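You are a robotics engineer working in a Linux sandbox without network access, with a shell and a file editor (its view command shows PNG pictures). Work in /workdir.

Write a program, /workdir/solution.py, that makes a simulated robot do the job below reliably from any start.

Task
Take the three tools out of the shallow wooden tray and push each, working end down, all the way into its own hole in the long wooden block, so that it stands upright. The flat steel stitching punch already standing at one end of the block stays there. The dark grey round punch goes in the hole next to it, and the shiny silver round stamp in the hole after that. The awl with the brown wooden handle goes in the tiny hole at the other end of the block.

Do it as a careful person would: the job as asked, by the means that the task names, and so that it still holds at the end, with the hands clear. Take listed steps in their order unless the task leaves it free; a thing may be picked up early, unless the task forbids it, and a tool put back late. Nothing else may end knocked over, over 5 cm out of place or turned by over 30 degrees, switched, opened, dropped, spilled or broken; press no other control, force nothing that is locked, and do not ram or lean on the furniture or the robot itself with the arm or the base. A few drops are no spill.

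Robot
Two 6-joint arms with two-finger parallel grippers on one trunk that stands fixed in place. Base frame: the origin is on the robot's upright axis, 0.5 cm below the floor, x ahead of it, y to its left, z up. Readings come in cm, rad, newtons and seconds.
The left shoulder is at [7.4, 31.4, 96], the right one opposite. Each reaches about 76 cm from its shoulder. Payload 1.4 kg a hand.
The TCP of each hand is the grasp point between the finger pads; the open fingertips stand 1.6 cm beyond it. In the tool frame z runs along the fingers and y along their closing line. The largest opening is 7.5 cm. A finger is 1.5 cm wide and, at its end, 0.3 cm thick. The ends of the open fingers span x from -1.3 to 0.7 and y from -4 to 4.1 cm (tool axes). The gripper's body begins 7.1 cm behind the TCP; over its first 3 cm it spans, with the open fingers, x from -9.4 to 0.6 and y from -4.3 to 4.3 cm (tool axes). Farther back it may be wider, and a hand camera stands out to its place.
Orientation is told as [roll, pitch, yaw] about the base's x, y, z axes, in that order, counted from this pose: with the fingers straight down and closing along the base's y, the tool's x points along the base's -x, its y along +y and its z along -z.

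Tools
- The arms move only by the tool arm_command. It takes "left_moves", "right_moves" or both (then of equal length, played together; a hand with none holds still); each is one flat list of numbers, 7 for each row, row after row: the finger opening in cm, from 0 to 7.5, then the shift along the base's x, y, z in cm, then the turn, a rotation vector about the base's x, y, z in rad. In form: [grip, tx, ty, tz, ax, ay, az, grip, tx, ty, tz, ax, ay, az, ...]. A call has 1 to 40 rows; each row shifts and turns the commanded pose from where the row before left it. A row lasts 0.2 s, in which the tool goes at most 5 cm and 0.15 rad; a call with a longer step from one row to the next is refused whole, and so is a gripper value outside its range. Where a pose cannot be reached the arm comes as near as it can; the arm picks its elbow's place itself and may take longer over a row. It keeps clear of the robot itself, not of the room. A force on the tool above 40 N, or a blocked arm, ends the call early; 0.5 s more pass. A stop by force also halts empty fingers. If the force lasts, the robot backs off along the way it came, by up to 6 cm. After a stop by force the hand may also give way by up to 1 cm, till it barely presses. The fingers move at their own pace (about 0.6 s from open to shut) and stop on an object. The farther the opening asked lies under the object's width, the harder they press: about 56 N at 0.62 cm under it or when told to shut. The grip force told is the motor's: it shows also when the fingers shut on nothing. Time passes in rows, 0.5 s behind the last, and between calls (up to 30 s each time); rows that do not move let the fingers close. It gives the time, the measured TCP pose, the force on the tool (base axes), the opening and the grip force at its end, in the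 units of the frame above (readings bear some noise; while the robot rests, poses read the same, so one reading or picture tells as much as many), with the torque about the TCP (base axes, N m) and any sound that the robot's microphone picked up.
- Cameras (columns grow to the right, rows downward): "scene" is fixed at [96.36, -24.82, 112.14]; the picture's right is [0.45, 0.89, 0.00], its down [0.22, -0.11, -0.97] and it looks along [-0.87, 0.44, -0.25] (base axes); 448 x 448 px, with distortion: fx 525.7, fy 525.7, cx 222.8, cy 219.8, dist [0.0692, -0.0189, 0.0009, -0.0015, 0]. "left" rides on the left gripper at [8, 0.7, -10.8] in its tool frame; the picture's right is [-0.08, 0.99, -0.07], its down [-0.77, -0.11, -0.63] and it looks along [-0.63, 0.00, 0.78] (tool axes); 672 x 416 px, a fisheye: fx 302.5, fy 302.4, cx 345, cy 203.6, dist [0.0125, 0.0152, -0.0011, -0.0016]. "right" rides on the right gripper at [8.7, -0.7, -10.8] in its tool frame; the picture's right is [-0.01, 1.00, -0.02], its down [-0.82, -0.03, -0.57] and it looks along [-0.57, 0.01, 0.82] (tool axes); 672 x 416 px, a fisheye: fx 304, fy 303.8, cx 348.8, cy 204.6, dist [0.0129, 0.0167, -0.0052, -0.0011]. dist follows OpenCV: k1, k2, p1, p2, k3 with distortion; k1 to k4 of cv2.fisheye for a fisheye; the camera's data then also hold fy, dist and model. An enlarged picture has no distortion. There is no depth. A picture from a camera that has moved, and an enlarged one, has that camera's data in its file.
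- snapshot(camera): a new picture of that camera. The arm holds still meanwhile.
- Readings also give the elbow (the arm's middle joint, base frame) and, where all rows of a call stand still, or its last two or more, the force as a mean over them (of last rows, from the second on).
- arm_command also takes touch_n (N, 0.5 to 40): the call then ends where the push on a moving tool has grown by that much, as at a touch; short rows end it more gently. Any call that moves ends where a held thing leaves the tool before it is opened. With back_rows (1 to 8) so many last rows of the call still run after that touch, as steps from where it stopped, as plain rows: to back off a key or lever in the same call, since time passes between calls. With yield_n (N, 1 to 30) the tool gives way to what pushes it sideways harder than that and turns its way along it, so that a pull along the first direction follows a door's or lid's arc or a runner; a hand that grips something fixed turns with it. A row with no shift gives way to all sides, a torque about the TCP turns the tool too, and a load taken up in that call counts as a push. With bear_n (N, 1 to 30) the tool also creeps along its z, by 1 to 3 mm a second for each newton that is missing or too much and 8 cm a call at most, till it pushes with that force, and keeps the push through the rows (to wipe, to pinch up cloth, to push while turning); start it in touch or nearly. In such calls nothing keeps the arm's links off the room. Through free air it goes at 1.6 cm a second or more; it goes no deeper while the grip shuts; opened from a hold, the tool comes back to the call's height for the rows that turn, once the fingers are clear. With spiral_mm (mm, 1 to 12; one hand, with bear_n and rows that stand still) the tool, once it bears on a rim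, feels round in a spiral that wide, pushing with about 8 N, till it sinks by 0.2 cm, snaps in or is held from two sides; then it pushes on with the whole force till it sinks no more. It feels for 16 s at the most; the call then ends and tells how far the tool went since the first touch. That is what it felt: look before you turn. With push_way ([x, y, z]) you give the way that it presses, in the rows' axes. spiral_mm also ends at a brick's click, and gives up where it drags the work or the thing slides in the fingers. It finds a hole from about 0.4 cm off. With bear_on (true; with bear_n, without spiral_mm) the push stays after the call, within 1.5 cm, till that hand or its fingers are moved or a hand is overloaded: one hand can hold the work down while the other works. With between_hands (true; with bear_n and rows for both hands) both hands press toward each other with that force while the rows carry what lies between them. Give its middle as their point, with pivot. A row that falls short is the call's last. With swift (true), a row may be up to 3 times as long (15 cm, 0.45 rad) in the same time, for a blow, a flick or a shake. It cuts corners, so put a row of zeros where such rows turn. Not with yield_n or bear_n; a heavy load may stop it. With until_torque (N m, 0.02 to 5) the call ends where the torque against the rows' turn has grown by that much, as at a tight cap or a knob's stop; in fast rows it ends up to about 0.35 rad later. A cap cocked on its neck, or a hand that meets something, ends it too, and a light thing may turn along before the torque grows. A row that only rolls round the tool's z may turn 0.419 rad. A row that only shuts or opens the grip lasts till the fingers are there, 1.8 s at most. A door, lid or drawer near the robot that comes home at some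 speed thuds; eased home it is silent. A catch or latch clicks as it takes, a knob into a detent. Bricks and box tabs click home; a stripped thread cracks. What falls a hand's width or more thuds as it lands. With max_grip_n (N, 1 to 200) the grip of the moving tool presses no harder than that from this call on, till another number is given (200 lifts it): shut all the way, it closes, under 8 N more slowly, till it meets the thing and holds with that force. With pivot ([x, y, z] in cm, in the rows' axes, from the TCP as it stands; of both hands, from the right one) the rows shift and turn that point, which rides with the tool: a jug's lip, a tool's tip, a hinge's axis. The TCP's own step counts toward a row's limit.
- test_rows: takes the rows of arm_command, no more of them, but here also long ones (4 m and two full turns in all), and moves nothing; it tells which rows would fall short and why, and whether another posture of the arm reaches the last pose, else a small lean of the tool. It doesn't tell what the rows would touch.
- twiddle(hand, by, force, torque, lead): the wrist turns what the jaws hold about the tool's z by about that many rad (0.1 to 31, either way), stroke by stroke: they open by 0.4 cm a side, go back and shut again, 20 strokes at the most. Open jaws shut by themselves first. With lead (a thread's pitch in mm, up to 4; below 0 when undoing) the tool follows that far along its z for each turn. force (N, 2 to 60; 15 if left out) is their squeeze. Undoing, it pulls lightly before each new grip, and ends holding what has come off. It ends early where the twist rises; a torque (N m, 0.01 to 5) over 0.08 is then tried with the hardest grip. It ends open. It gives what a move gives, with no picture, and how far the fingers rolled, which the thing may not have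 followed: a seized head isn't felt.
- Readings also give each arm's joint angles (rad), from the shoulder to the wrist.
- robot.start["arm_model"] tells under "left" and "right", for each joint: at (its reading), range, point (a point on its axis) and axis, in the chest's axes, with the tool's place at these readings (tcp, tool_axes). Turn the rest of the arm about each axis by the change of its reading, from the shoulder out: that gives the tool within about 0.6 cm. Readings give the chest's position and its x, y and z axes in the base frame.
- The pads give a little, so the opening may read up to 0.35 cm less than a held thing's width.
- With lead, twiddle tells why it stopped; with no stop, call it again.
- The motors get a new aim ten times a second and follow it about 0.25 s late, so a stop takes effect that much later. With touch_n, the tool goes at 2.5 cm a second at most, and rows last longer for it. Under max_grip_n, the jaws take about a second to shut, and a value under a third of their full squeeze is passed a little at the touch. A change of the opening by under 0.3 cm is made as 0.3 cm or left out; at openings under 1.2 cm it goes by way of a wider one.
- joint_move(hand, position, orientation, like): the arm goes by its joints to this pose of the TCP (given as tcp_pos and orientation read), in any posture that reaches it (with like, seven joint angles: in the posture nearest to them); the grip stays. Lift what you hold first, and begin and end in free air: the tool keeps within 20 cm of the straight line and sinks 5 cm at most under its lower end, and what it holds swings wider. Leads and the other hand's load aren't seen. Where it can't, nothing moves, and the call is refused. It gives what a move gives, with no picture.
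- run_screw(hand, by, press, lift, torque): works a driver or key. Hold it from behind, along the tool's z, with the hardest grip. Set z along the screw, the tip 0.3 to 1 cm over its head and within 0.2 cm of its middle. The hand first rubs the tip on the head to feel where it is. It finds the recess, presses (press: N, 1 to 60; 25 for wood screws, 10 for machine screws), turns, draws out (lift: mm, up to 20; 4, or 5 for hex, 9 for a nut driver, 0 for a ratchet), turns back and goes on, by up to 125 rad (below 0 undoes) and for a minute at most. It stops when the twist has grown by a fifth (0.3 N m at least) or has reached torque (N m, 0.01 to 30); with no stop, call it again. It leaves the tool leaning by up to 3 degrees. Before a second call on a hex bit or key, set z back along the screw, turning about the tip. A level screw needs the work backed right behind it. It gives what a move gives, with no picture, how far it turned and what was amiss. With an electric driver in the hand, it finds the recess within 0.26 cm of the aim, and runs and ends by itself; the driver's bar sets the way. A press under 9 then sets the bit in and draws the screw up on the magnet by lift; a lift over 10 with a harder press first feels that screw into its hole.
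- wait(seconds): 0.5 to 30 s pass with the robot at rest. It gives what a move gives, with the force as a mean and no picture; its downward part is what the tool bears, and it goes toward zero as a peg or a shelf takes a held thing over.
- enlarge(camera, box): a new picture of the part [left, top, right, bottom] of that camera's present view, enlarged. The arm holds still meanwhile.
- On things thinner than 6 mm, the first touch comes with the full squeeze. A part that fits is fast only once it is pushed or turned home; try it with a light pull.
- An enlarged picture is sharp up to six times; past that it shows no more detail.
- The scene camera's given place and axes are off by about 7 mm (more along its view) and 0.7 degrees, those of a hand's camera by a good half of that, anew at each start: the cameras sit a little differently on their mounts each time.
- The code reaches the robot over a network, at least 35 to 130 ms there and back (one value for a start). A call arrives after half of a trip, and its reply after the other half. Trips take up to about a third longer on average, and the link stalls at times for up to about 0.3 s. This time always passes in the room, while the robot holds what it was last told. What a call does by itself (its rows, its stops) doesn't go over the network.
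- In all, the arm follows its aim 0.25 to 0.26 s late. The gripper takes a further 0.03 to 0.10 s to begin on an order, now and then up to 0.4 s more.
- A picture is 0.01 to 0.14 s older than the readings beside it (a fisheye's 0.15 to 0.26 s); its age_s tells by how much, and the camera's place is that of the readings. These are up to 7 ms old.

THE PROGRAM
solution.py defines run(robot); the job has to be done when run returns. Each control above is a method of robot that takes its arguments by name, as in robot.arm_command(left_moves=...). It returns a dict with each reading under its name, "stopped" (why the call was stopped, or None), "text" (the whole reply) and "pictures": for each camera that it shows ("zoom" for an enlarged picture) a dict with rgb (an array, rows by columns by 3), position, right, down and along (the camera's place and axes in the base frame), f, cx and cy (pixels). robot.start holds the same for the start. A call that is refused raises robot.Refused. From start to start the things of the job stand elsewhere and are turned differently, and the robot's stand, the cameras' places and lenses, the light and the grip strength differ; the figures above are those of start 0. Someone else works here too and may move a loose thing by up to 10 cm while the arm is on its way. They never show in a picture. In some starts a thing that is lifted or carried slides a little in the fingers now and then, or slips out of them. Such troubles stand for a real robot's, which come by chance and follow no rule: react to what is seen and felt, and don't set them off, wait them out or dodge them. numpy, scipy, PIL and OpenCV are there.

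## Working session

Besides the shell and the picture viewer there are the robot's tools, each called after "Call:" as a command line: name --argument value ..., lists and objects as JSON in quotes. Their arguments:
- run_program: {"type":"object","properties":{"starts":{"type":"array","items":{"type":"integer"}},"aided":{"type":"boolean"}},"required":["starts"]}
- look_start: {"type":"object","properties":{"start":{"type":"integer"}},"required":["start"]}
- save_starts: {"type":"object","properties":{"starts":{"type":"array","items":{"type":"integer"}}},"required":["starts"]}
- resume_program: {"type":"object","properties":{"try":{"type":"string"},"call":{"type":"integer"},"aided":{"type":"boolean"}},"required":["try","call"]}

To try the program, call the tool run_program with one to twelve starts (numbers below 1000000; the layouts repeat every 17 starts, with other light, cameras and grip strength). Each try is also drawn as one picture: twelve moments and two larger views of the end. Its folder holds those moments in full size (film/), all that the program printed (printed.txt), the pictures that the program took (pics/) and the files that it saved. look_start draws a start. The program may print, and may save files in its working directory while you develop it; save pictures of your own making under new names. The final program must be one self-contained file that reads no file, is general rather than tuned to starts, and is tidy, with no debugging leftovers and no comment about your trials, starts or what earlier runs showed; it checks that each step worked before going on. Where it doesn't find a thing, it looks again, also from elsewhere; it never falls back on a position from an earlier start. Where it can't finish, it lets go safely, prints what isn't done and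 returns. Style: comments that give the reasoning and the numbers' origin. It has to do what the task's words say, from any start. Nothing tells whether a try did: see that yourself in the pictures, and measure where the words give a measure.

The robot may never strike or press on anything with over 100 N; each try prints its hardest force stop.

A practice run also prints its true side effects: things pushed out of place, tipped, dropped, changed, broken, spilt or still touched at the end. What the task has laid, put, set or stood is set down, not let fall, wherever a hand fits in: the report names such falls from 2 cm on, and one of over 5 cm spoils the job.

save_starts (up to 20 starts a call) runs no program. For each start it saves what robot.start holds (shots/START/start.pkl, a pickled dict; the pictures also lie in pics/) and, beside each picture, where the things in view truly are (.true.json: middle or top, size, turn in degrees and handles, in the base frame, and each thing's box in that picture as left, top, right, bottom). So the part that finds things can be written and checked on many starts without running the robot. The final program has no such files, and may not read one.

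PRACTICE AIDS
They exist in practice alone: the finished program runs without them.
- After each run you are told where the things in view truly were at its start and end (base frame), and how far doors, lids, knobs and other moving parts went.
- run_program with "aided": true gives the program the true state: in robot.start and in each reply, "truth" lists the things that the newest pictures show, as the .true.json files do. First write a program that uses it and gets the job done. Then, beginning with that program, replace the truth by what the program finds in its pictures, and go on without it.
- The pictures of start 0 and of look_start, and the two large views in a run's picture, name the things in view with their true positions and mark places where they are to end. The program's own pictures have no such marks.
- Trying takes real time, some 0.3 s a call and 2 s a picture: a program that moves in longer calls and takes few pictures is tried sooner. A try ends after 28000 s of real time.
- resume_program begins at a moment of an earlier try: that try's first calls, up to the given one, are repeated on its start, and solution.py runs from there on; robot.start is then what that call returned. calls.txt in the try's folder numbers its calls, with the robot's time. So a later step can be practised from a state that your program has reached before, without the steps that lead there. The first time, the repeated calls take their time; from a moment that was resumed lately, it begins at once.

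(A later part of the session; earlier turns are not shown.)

View /workdir/dev/m.png

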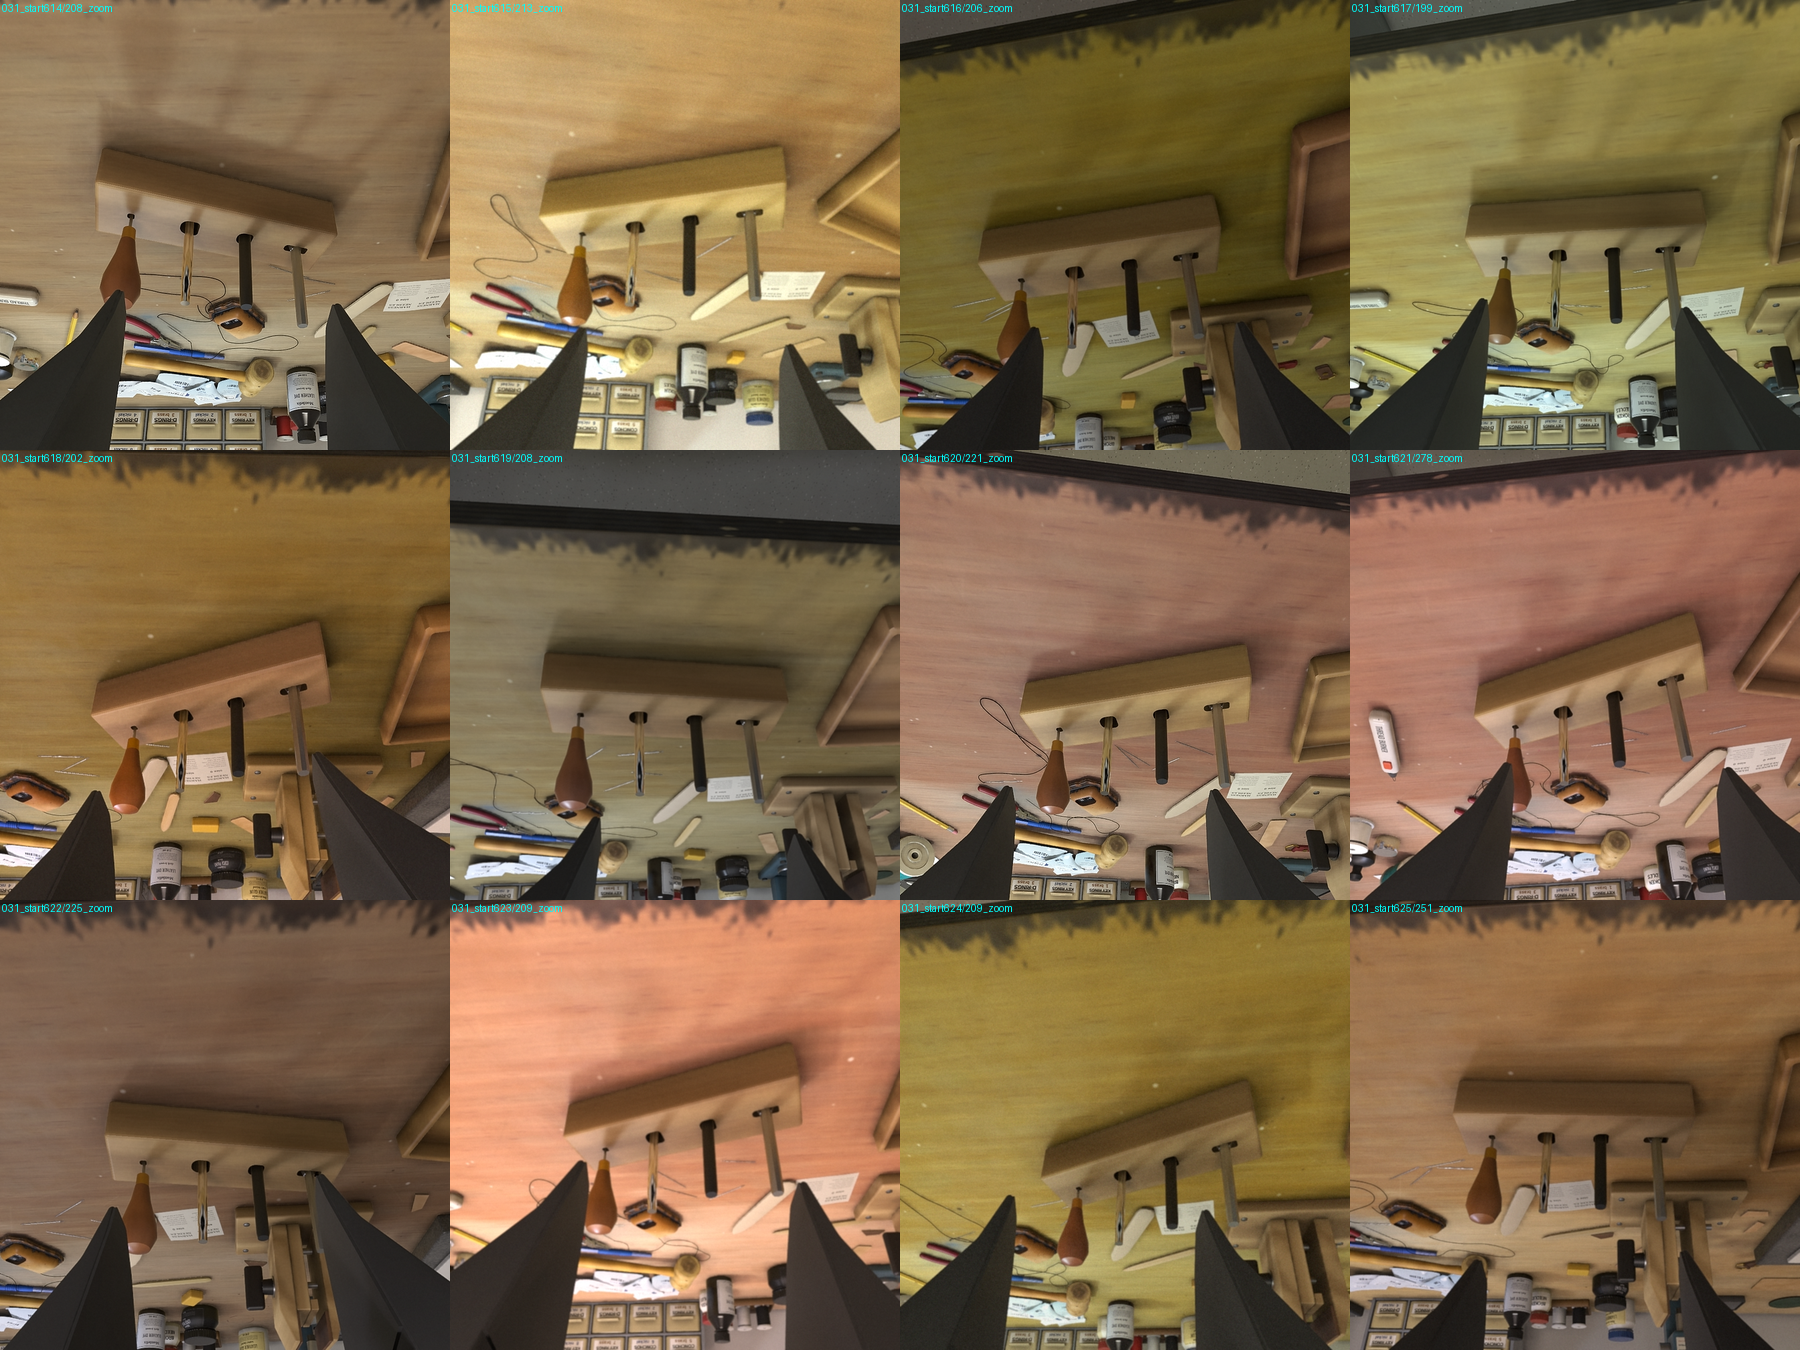

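Call:
run_program --starts '[626,627,628,629,630]'

```text
start 626: the program ran to its end; ended at 491 s after 207 calls; force stops 0; side effects: none; picture: runs/032_start626/film.png
truly, at the start (base frame, cm): round hole punch middle [46.9, 24.2, 81.1], turned -78.0 degrees; round hole punch hole top [53.5, -4.5, 80.8], turned -85.0 degrees; star stamp middle [48.1, 18.1, 81.1], turned -78.0 degrees; star stamp hole top [54.0, -9.2, 80.8], turned -85.0 degrees; scratch awl middle [49.8, 14.7, 81.8], turned 180.0 degrees; awl hole top [54.5, -14.0, 80.8], turned -85.0 degrees; stitching punch middle [53.1, 0.3, 86.3], turned -99.0 degrees; tool block middle [53.8, -6.8, 82.0], turned -85.0 degrees; finished work tray middle [49.3, 18.2, 81.3], turned -78.0 degrees
truly, at the end (base frame, cm): round hole punch middle [53.7, -4.4, 85.8], turned -125.0 degrees; round hole punch hole top [53.6, -4.5, 80.8], turned -85.0 degrees; star stamp middle [54.2, -9.3, 86.1], turned 31.0 degrees; star stamp hole top [54.0, -9.2, 80.8], turned -85.0 degrees; scratch awl middle [54.7, -13.9, 86.6], turned 107.0 degrees; awl hole top [54.5, -14.0, 80.8], turned -85.0 degrees; stitching punch middle [53.1, 0.3, 86.3], turned -99.0 degrees; finished work tray middle [49.2, 18.4, 81.3], turned -78.0 degrees; leather offcut middle [63.5, 26.6, 80.2], turned 1.0 degrees; tool block middle [53.8, -6.8, 82.0], turned -85.0 degrees; thread burner middle [68.8, -40.0, 80.9], turned -22.0 degrees; clamp jaw middle [68.8, 17.4, 88.7], slid to 0.0 (shut 0.0, open 0.8)
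truly, parts that move: clamp jaw slides from 0 (shut) to 8 (open) mm: 0 at the start, 0 to 0 on the way, 0 at the end; thread burner button slides from 0 (shut) to 2 (open) mm: -0 at the start, -0 to -0 on the way, -0 at the end; clamp screw turns from 0 (shut) to 720 (open) degrees: 0 at the start, 0 to 0 on the way, 0 at the end; car key fob lock button slides from 0 (shut) to 1 (open) mm: -0 at the start, -0 to -0 on the way, -0 at the end; car key fob unlock button slides from 0 (shut) to 1 (open) mm: -0 at the start, -0 to -0 on the way, -0 at the end
what looked like the awl lying there is something else
what looked like the awl lying there is something else
the round punch is no longer where it was seen

start 627: the program ran to its end; ended at 436 s after 181 calls; force stops 0; side effects: none; picture: runs/032_start627/film.png
truly, at the start (base frame, cm): round hole punch middle [47.1, 4.7, 80.8], turned -101.0 degrees; round hole punch hole top [51.3, -26.7, 80.5], turned -67.0 degrees; star stamp middle [46.1, -1.2, 80.8], turned -101.0 degrees; star stamp hole top [53.2, -31.1, 80.5], turned -67.0 degrees; scratch awl middle [46.4, -4.8, 81.5], turned 25.0 degrees; awl hole top [55.0, -35.5, 80.5], turned -67.0 degrees; stitching punch middle [49.5, -22.3, 86.0], turned 127.0 degrees; tool block middle [52.2, -28.9, 81.7], turned -67.0 degrees; finished work tray middle [47.1, -1.6, 80.9], turned -101.0 degrees; spare harness needle middle [57.8, -7.3, 79.7], turned -73.0 degrees; waxed thread middle [67.3, -30.7, 79.9]; leather offcut middle [65.9, 26.1, 79.8], turned 4.0 degrees; clamp jaw middle [65.8, 17.6, 88.3], slid to 0.0 (shut 0.0, open 0.8); punching pad middle [69.7, 45.5, 83.2], turned -88.0 degrees; granite slab middle [69.7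, 45.5, 81.2], turned -85.0 degrees
truly, at the end (base frame, cm): round hole punch middle [51.4, -26.6, 85.5], turned -84.0 degrees; round hole punch hole top [51.3, -26.7, 80.5], turned -67.0 degrees; star stamp middle [53.2, -31.0, 85.7], turned -84.0 degrees; star stamp hole top [53.2, -31.1, 80.5], turned -67.0 degrees; scratch awl middle [55.3, -35.6, 86.2], turned 100.0 degrees; awl hole top [55.0, -35.5, 80.5], turned -67.0 degrees; stitching punch middle [49.5, -22.3, 86.0], turned 127.0 degrees; tool block middle [52.3, -28.9, 81.7], turned -67.0 degrees; clamp jaw middle [65.8, 17.6, 88.3], slid to 0.0 (shut 0.0, open 0.8); leather offcut middle [65.9, 26.1, 79.8], turned 4.0 degrees; waxed thread middle [67.3, -30.7, 79.9]; punching pad middle [69.7, 45.5, 83.2], turned -88.0 degrees; finished work tray middle [46.7, -1.5, 80.9], turned -101.0 degrees; granite slab middle [69.7, 45.5, 81.2], turned -85.0 degrees; harness needle middle [69.5, -30.1, 79.7], turned 54.0 degrees
truly, parts that move: clamp jaw slides from 0 (shut) to 8 (open) mm: 0 at the start, 0 to 0 on the way, 0 at the end; clamp screw turns from 0 (shut) to 720 (open) degrees: 0 at the start, 0 to 0 on the way, 0 at the end; car key fob unlock button slides from 0 (shut) to 1 (open) mm: -0 at the start, -0 to -0 on the way, -0 at the end; thread burner button slides from 0 (shut) to 2 (open) mm: -0 at the start, -0 to -0 on the way, -0 at the end; pliers handle turns from 11 (shut) to 0 (open) degrees: 11 at the start, 11 to 11 on the way, 11 at the end; car key fob lock button slides from 0 (shut) to 1 (open) mm: -0 at the start, -0 to -0 on the way, -0 at the end

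start 628: the program ran to its end; ended at 543 s after 210 calls; force stops 0; side effects: none; picture: runs/032_start628/film.png
truly, at the start (base frame, cm): round hole punch middle [44.9, 4.0, 80.6], turned -96.0 degrees; round hole punch hole top [46.5, -23.2, 80.3], turned -88.0 degrees; star stamp middle [44.5, -1.6, 80.6], turned -96.0 degrees; star stamp hole top [46.7, -28.0, 80.3], turned -88.0 degrees; scratch awl middle [44.7, -4.3, 81.3], turned 128.0 degrees; awl hole top [46.8, -32.8, 80.3], turned -88.0 degrees; stitching punch middle [46.3, -18.4, 85.8], turned 92.0 degrees; tool block middle [46.6, -25.6, 81.5], turned -88.0 degrees; spare harness needle middle [58.5, -26.8, 79.6], turned -82.0 degrees; finished work tray middle [45.3, -1.0, 80.7], turned -96.0 degrees; waxed thread middle [58.4, -40.5, 79.6]; thread burner middle [53.4, -52.0, 80.4], turned -55.0 degrees; thread burner button middle [54.2, -53.1, 81.3], slid to -0.0 (shut 0.0, open 0.2); leather key fob holder middle [67.3, -32.8, 80.7], turned -151.0 degrees; bone folder middle [67.7, -18.1, 79.9], turned -28.0 degrees; opened needle packet middle [64.3, -10.1, 79.6], its own corners [[60.8, -6.7, 79.6], [61.3, -13.9, 79.6], [67.9, -13.4, 79.6], [67.4, -6.3, 79.6]], 100% lying open
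truly, at the end (base frame, cm): round hole punch middle [46.6, -23.2, 85.4], turned -157.0 degrees; round hole punch hole top [46.5, -23.2, 80.3], turned -88.0 degrees; star stamp middle [46.8, -28.0, 85.6], turned -95.0 degrees; star stamp hole top [46.7, -28.0, 80.3], turned -88.0 degrees; scratch awl middle [47.3, -32.9, 86.1], turned 93.0 degrees; awl hole top [46.9, -32.8, 80.3], turned -88.0 degrees; stitching punch middle [46.3, -18.4, 85.8], turned 92.0 degrees; tool block middle [46.6, -25.6, 81.5], turned -88.0 degrees; thread burner middle [53.4, -52.0, 80.4], turned -55.0 degrees; spare harness needle middle [54.3, -23.2, 79.6], turned -43.0 degrees; thread burner button middle [54.2, -53.1, 81.3], slid to -0.0 (shut 0.0, open 0.2); waxed thread middle [58.4, -40.5, 79.6]; spare harness needle middle [58.5, -26.8, 79.6], turned -82.0 degrees; spare harness needle middle [56.8, -19.1, 79.6], turned -116.0 degrees; car key fob unlock button middle [65.5, -32.9, 81.1], slid to -0.0 (shut 0.0, open 0.1); car key fob lock button middle [66.2, -34.1, 81.1], slid to -0.0 (shut 0.0, open 0.1)
truly, parts that move: thread burner button slides from 0 (shut) to 2 (open) mm: -0 at the start, -0 to -0 on the way, -0 at the end; pliers handle turns from 11 (shut) to 0 (open) degrees: 11 at the start, 11 to 11 on the way, 11 at the end; car key fob unlock button slides from 0 (shut) to 1 (open) mm: -0 at the start, -0 to -0 on the way, -0 at the end; car key fob lock button slides from 0 (shut) to 1 (open) mm: -0 at the start, -0 to -0 on the way, -0 at the end; clamp screw turns from 0 (shut) to 720 (open) degrees: 0 at the start, 0 to 0 on the way, 0 at the end; clamp jaw slides from 0 (shut) to 8 (open) mm: 0 at the start, 0 to 0 on the way, 0 at the end
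the round stamp is no longer where it was seen
the round stamp has slipped out of the fingers

start 629: the program ran to its end; ended at 515 s after 203 calls; force stops 0; side effects: none; picture: runs/032_start629/film.png
truly, at the start (base frame, cm): round hole punch middle [40.2, 27.8, 81.5], turned -96.0 degrees; round hole punch hole top [46.7, 1.3, 81.3], turned -91.0 degrees; star stamp middle [39.7, 22.1, 81.5], turned -96.0 degrees; star stamp hole top [46.6, -3.5, 81.3], turned -91.0 degrees; scratch awl middle [39.9, 19.5, 82.2], turned 128.0 degrees; awl hole top [46.5, -8.3, 81.3], turned -91.0 degrees; stitching punch middle [46.8, 6.1, 86.8], turned -99.0 degrees; finished work tray middle [40.5, 22.8, 81.7], turned -96.0 degrees; tool block middle [46.6, -1.1, 82.5], turned -91.0 degrees; leather offcut middle [57.4, 22.8, 80.6], turned 19.0 degrees; clamp jaw middle [61.8, 16.1, 89.1], slid to 0.0 (shut 0.0, open 0.8); clamp screw middle [62.7, 8.4, 89.0], turned to 0.0 degrees (shut 0.0, open 720.0); leather offcut middle [67.9, 27.9, 80.6], turned -14.0 degrees; punching pad middle [64.7, 44.1, 83.6], turned -86.0 degrees; granite slab middle [64.7, 44.1, 81.9], turned -83.0 degrees; opened needle packet middle [62.6, 0.6, 80.6], its own corners [[58.5, 3.2, 80.5], [60.3, -3.7, 80.5], [66.7, -2.1, 80.5], [64.9, 4.9, 80.5]], 100% lying open
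truly, at the end (base frame, cm): round hole punch middle [46.8, 1.4, 86.3], turned 45.0 degrees; round hole punch hole top [46.7, 1.3, 81.3], turned -91.0 degrees; star stamp middle [46.7, -3.5, 86.5], turned 40.0 degrees; star stamp hole top [46.6, -3.5, 81.3], turned -91.0 degrees; scratch awl middle [46.7, -8.7, 87.0], turned 92.0 degrees; awl hole top [46.5, -8.3, 81.3], turned -91.0 degrees; stitching punch middle [46.8, 6.1, 86.8], turned -99.0 degrees; finished work tray middle [40.5, 22.8, 81.7], turned -96.0 degrees; leather offcut middle [57.4, 22.8, 80.6], turned 19.0 degrees; punching pad middle [64.7, 44.1, 83.6], turned -86.0 degrees; clamp jaw middle [61.8, 16.1, 89.1], slid to 0.0 (shut 0.0, open 0.8); granite slab middle [64.7, 44.1, 81.9], turned -83.0 degrees; thread burner middle [65.4, -45.8, 81.3], turned -72.0 degrees; spare harness needle middle [60.2, -17.6, 80.5], turned -63.0 degrees; waxed thread middle [68.3, -34.3, 80.7]; leather offcut middle [67.9, 27.9, 80.6], turned -14.0 degrees
truly, parts that move: clamp jaw slides from 0 (shut) to 8 (open) mm: 0 at the start, 0 to 0 on the way, 0 at the end; clamp screw turns from 0 (shut) to 720 (open) degrees: 0 at the start, 0 to 0 on the way, 0 at the end; thread burner button slides from 0 (shut) to 2 (open) mm: -0 at the start, -0 to -0 on the way, -0 at the end; car key fob unlock button slides from 0 (shut) to 1 (open) mm: -0 at the start, -0 to -0 on the way, -0 at the end; red key loop rivet slides from 0 (shut) to 2 (open) mm: 0 at the start, 0 to 0 on the way, 0 at the end
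the right hand got no firm hold of the round stamp

start 630: the program ran to its end; ended at 419 s after 176 calls; force stops 0; side effects: none; picture: runs/032_start630/film.png
truly, at the start (base frame, cm): round hole punch middle [43.2, 27.2, 80.4], turned -96.0 degrees; round hole punch hole top [47.8, -5.3, 80.0], turned -94.0 degrees; star stamp middle [42.5, 20.8, 80.4], turned -96.0 degrees; star stamp hole top [47.5, -10.1, 80.0], turned -94.0 degrees; scratch awl middle [43.5, 16.5, 81.1], turned 6.0 degrees; awl hole top [47.1, -14.8, 80.0], turned -94.0 degrees; stitching punch middle [48.2, -0.5, 85.5], turned -98.0 degrees; finished work tray middle [43.5, 20.6, 80.6], turned -96.0 degrees; tool block middle [47.7, -7.7, 81.2], turned -94.0 degrees; clamp jaw middle [63.4, 16.9, 87.9], slid to 0.0 (shut 0.0, open 0.8); leather offcut middle [61.3, 23.9, 79.4], turned 12.0 degrees; clamp screw middle [63.8, 9.1, 87.8], turned to 0.0 degrees (shut 0.0, open 720.0); spare harness needle middle [56.0, -11.8, 79.3], turned -111.0 degrees; spare harness needle middle [60.7, -15.8, 79.3], turned -116.0 degrees; opened needle packet middle [63.2, 1.4, 79.3], its own corners [[59.2, 4.3, 79.3], [60.6, -2.8, 79.3], [67.1, -1.6, 79.3], [65.7, 5.5, 79.3]], 100% lying open; leather offcut middle [70.2, 28.3, 79.4], turned -17.0 degrees
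truly, at the end (base frame, cm): round hole punch middle [48.0, -5.3, 85.1], turned 24.0 degrees; round hole punch hole top [47.9, -5.3, 80.0], turned -94.0 degrees; star stamp middle [47.7, -10.0, 85.3], turned 27.0 degrees; star stamp hole top [47.5, -10.1, 80.0], turned -94.0 degrees; scratch awl middle [47.4, -14.9, 85.8], turned 98.0 degrees; awl hole top [47.2, -14.8, 80.0], turned -94.0 degrees; stitching punch middle [48.2, -0.5, 85.5], turned -98.0 degrees; finished work tray middle [43.5, 20.7, 80.6], turned -96.0 degrees; waxed thread middle [62.2, -30.0, 79.5]; leather offcut middle [61.3, 23.9, 79.4], turned 12.0 degrees; thread burner middle [63.3, -42.5, 80.1], turned -105.0 degrees; clamp jaw middle [63.4, 16.9, 87.9], slid to 0.0 (shut 0.0, open 0.8); tool block middle [47.7, -7.7, 81.2], turned -94.0 degrees; punching pad middle [65.8, 45.1, 82.7], turned -87.0 degrees; granite slab middle [65.8, 45.1, 80.8], turned -84.0 degrees; spare harness needle middle [56.0, -11.8, 79.3], turned -111.0 degrees
truly, parts that move: clamp jaw slides from 0 (shut) to 8 (open) mm: 0 at the start, 0 to 0 on the way, 0 at the end; clamp screw turns from 0 (shut) to 720 (open) degrees: 0 at the start, 0 to 0 on the way, 0 at the end; thread burner button slides from 0 (shut) to 2 (open) mm: -0 at the start, -0 to -0 on the way, -0 at the end; car key fob unlock button slides from 0 (shut) to 1 (open) mm: -0 at the start, -0 to -0 on the way, -0 at the end; car key fob lock button slides from 0 (shut) to 1 (open) mm: -0 at the start, -0 to -0 on the way, -0 at the end
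```

```bash
cd /workdir && python dev/mont.py 3 600 $(for s in $(seq 626 630); do ls runs/032_start$s/pics/*.png | tail -1; done); for s in $(seq 614 625); do echo "== $s"; cat runs/031_start$s/printed.txt; done; for s in $(seq 626 630); do echo "== $s"; cat runs/032_start$s/printed.txt; done; cmp solution.py old/final_031.py && echo unchanged; grep -nE "open\(|pickle|truth|imwrite|\.save\(|np\.load" solution.py
```

```text
== 614
== 615
== 616
== 617
== 618
== 619
== 620
== 621
the round stamp has slipped out of the fingers
the round stamp has slipped out of the fingers
the round stamp has slipped out of the fingers
== 622
== 623
== 624
== 625
== 626
what looked like the awl lying there is something else
what looked like the awl lying there is something else
the round punch is no longer where it was seen
== 627
== 628
the round stamp is no longer where it was seen
the round stamp has slipped out of the fingers
== 629
the right hand got no firm hold of the round stamp
== 630
unchanged
```

View /workdir/dev/m.png

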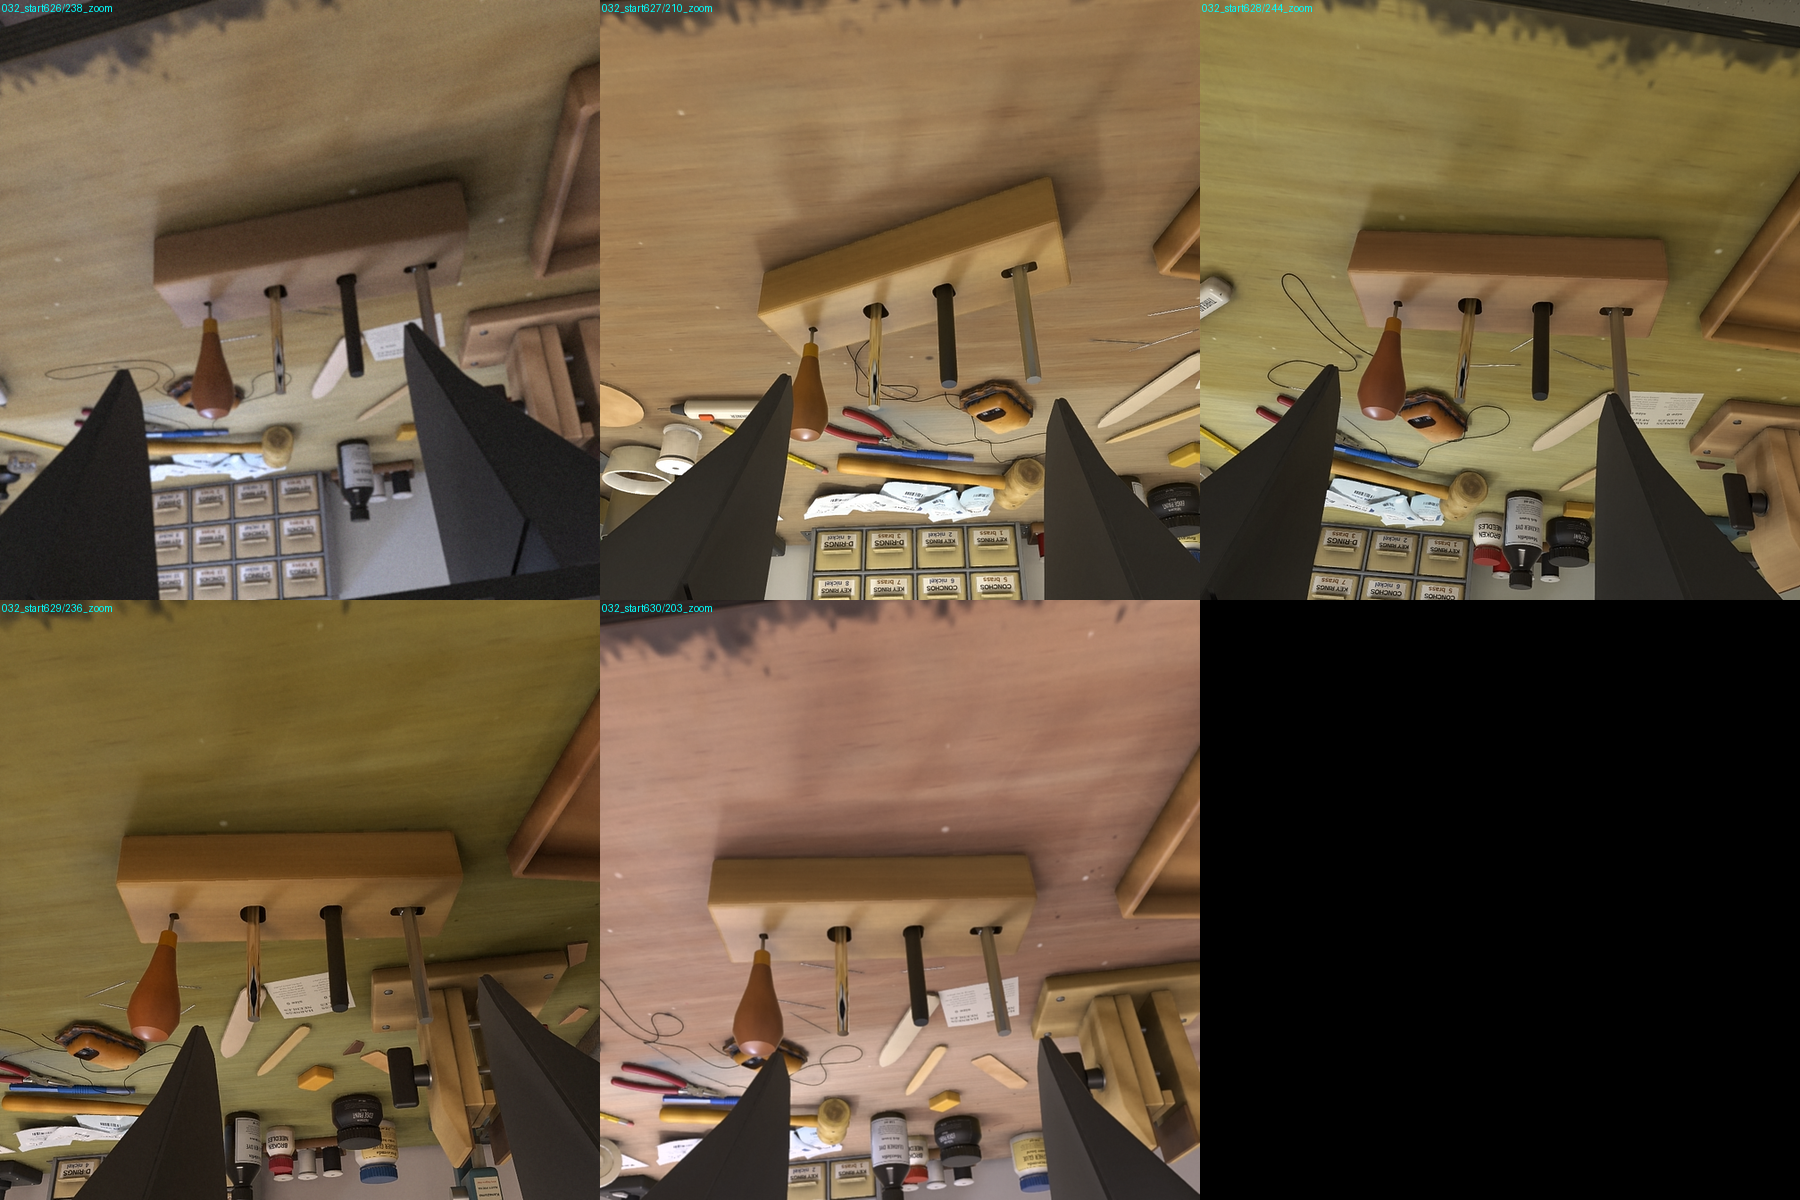

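View /workdir/runs/032_start628/film.png

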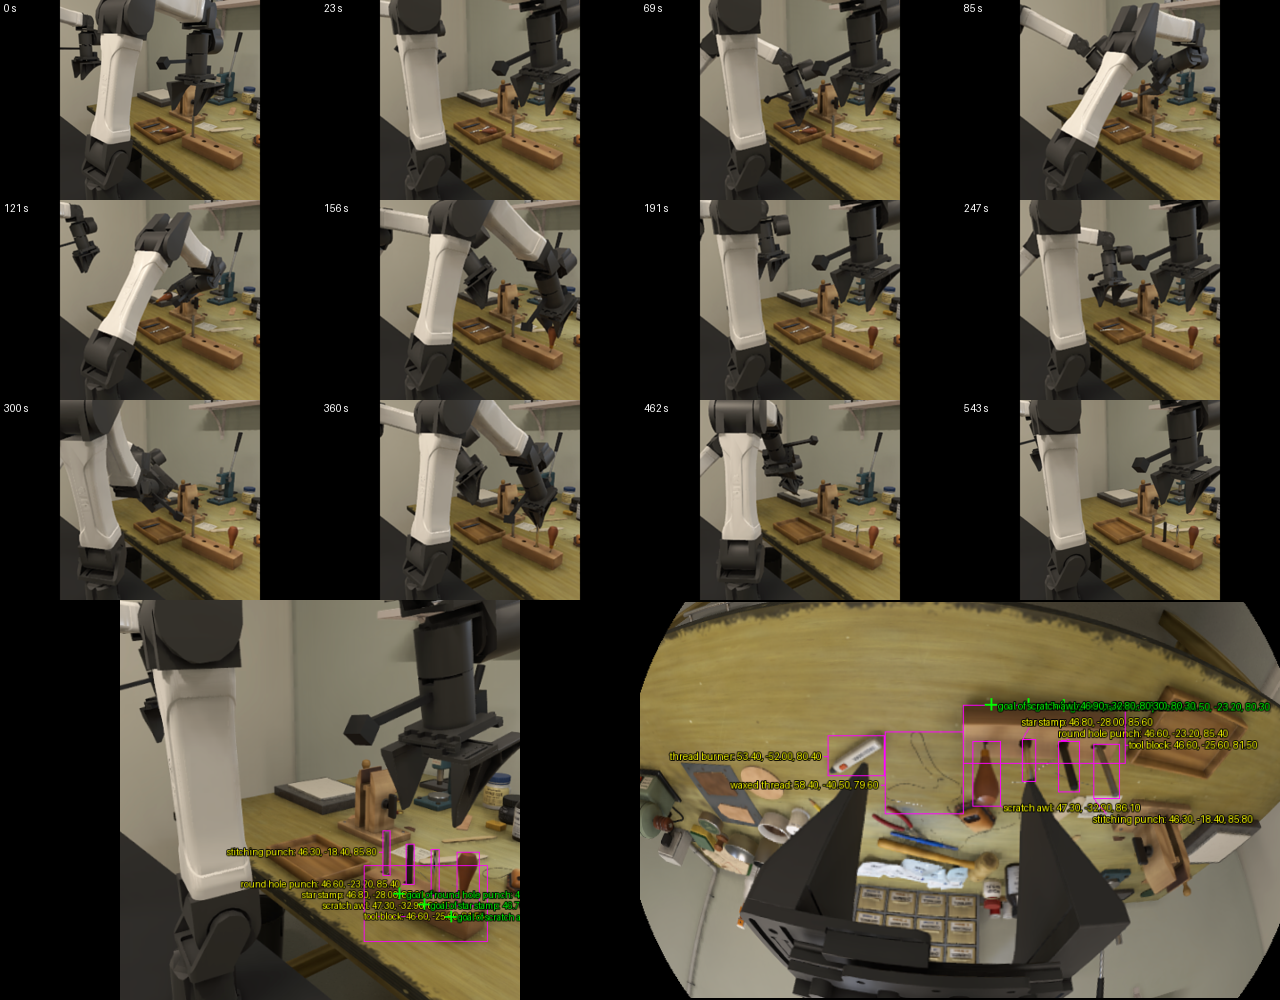

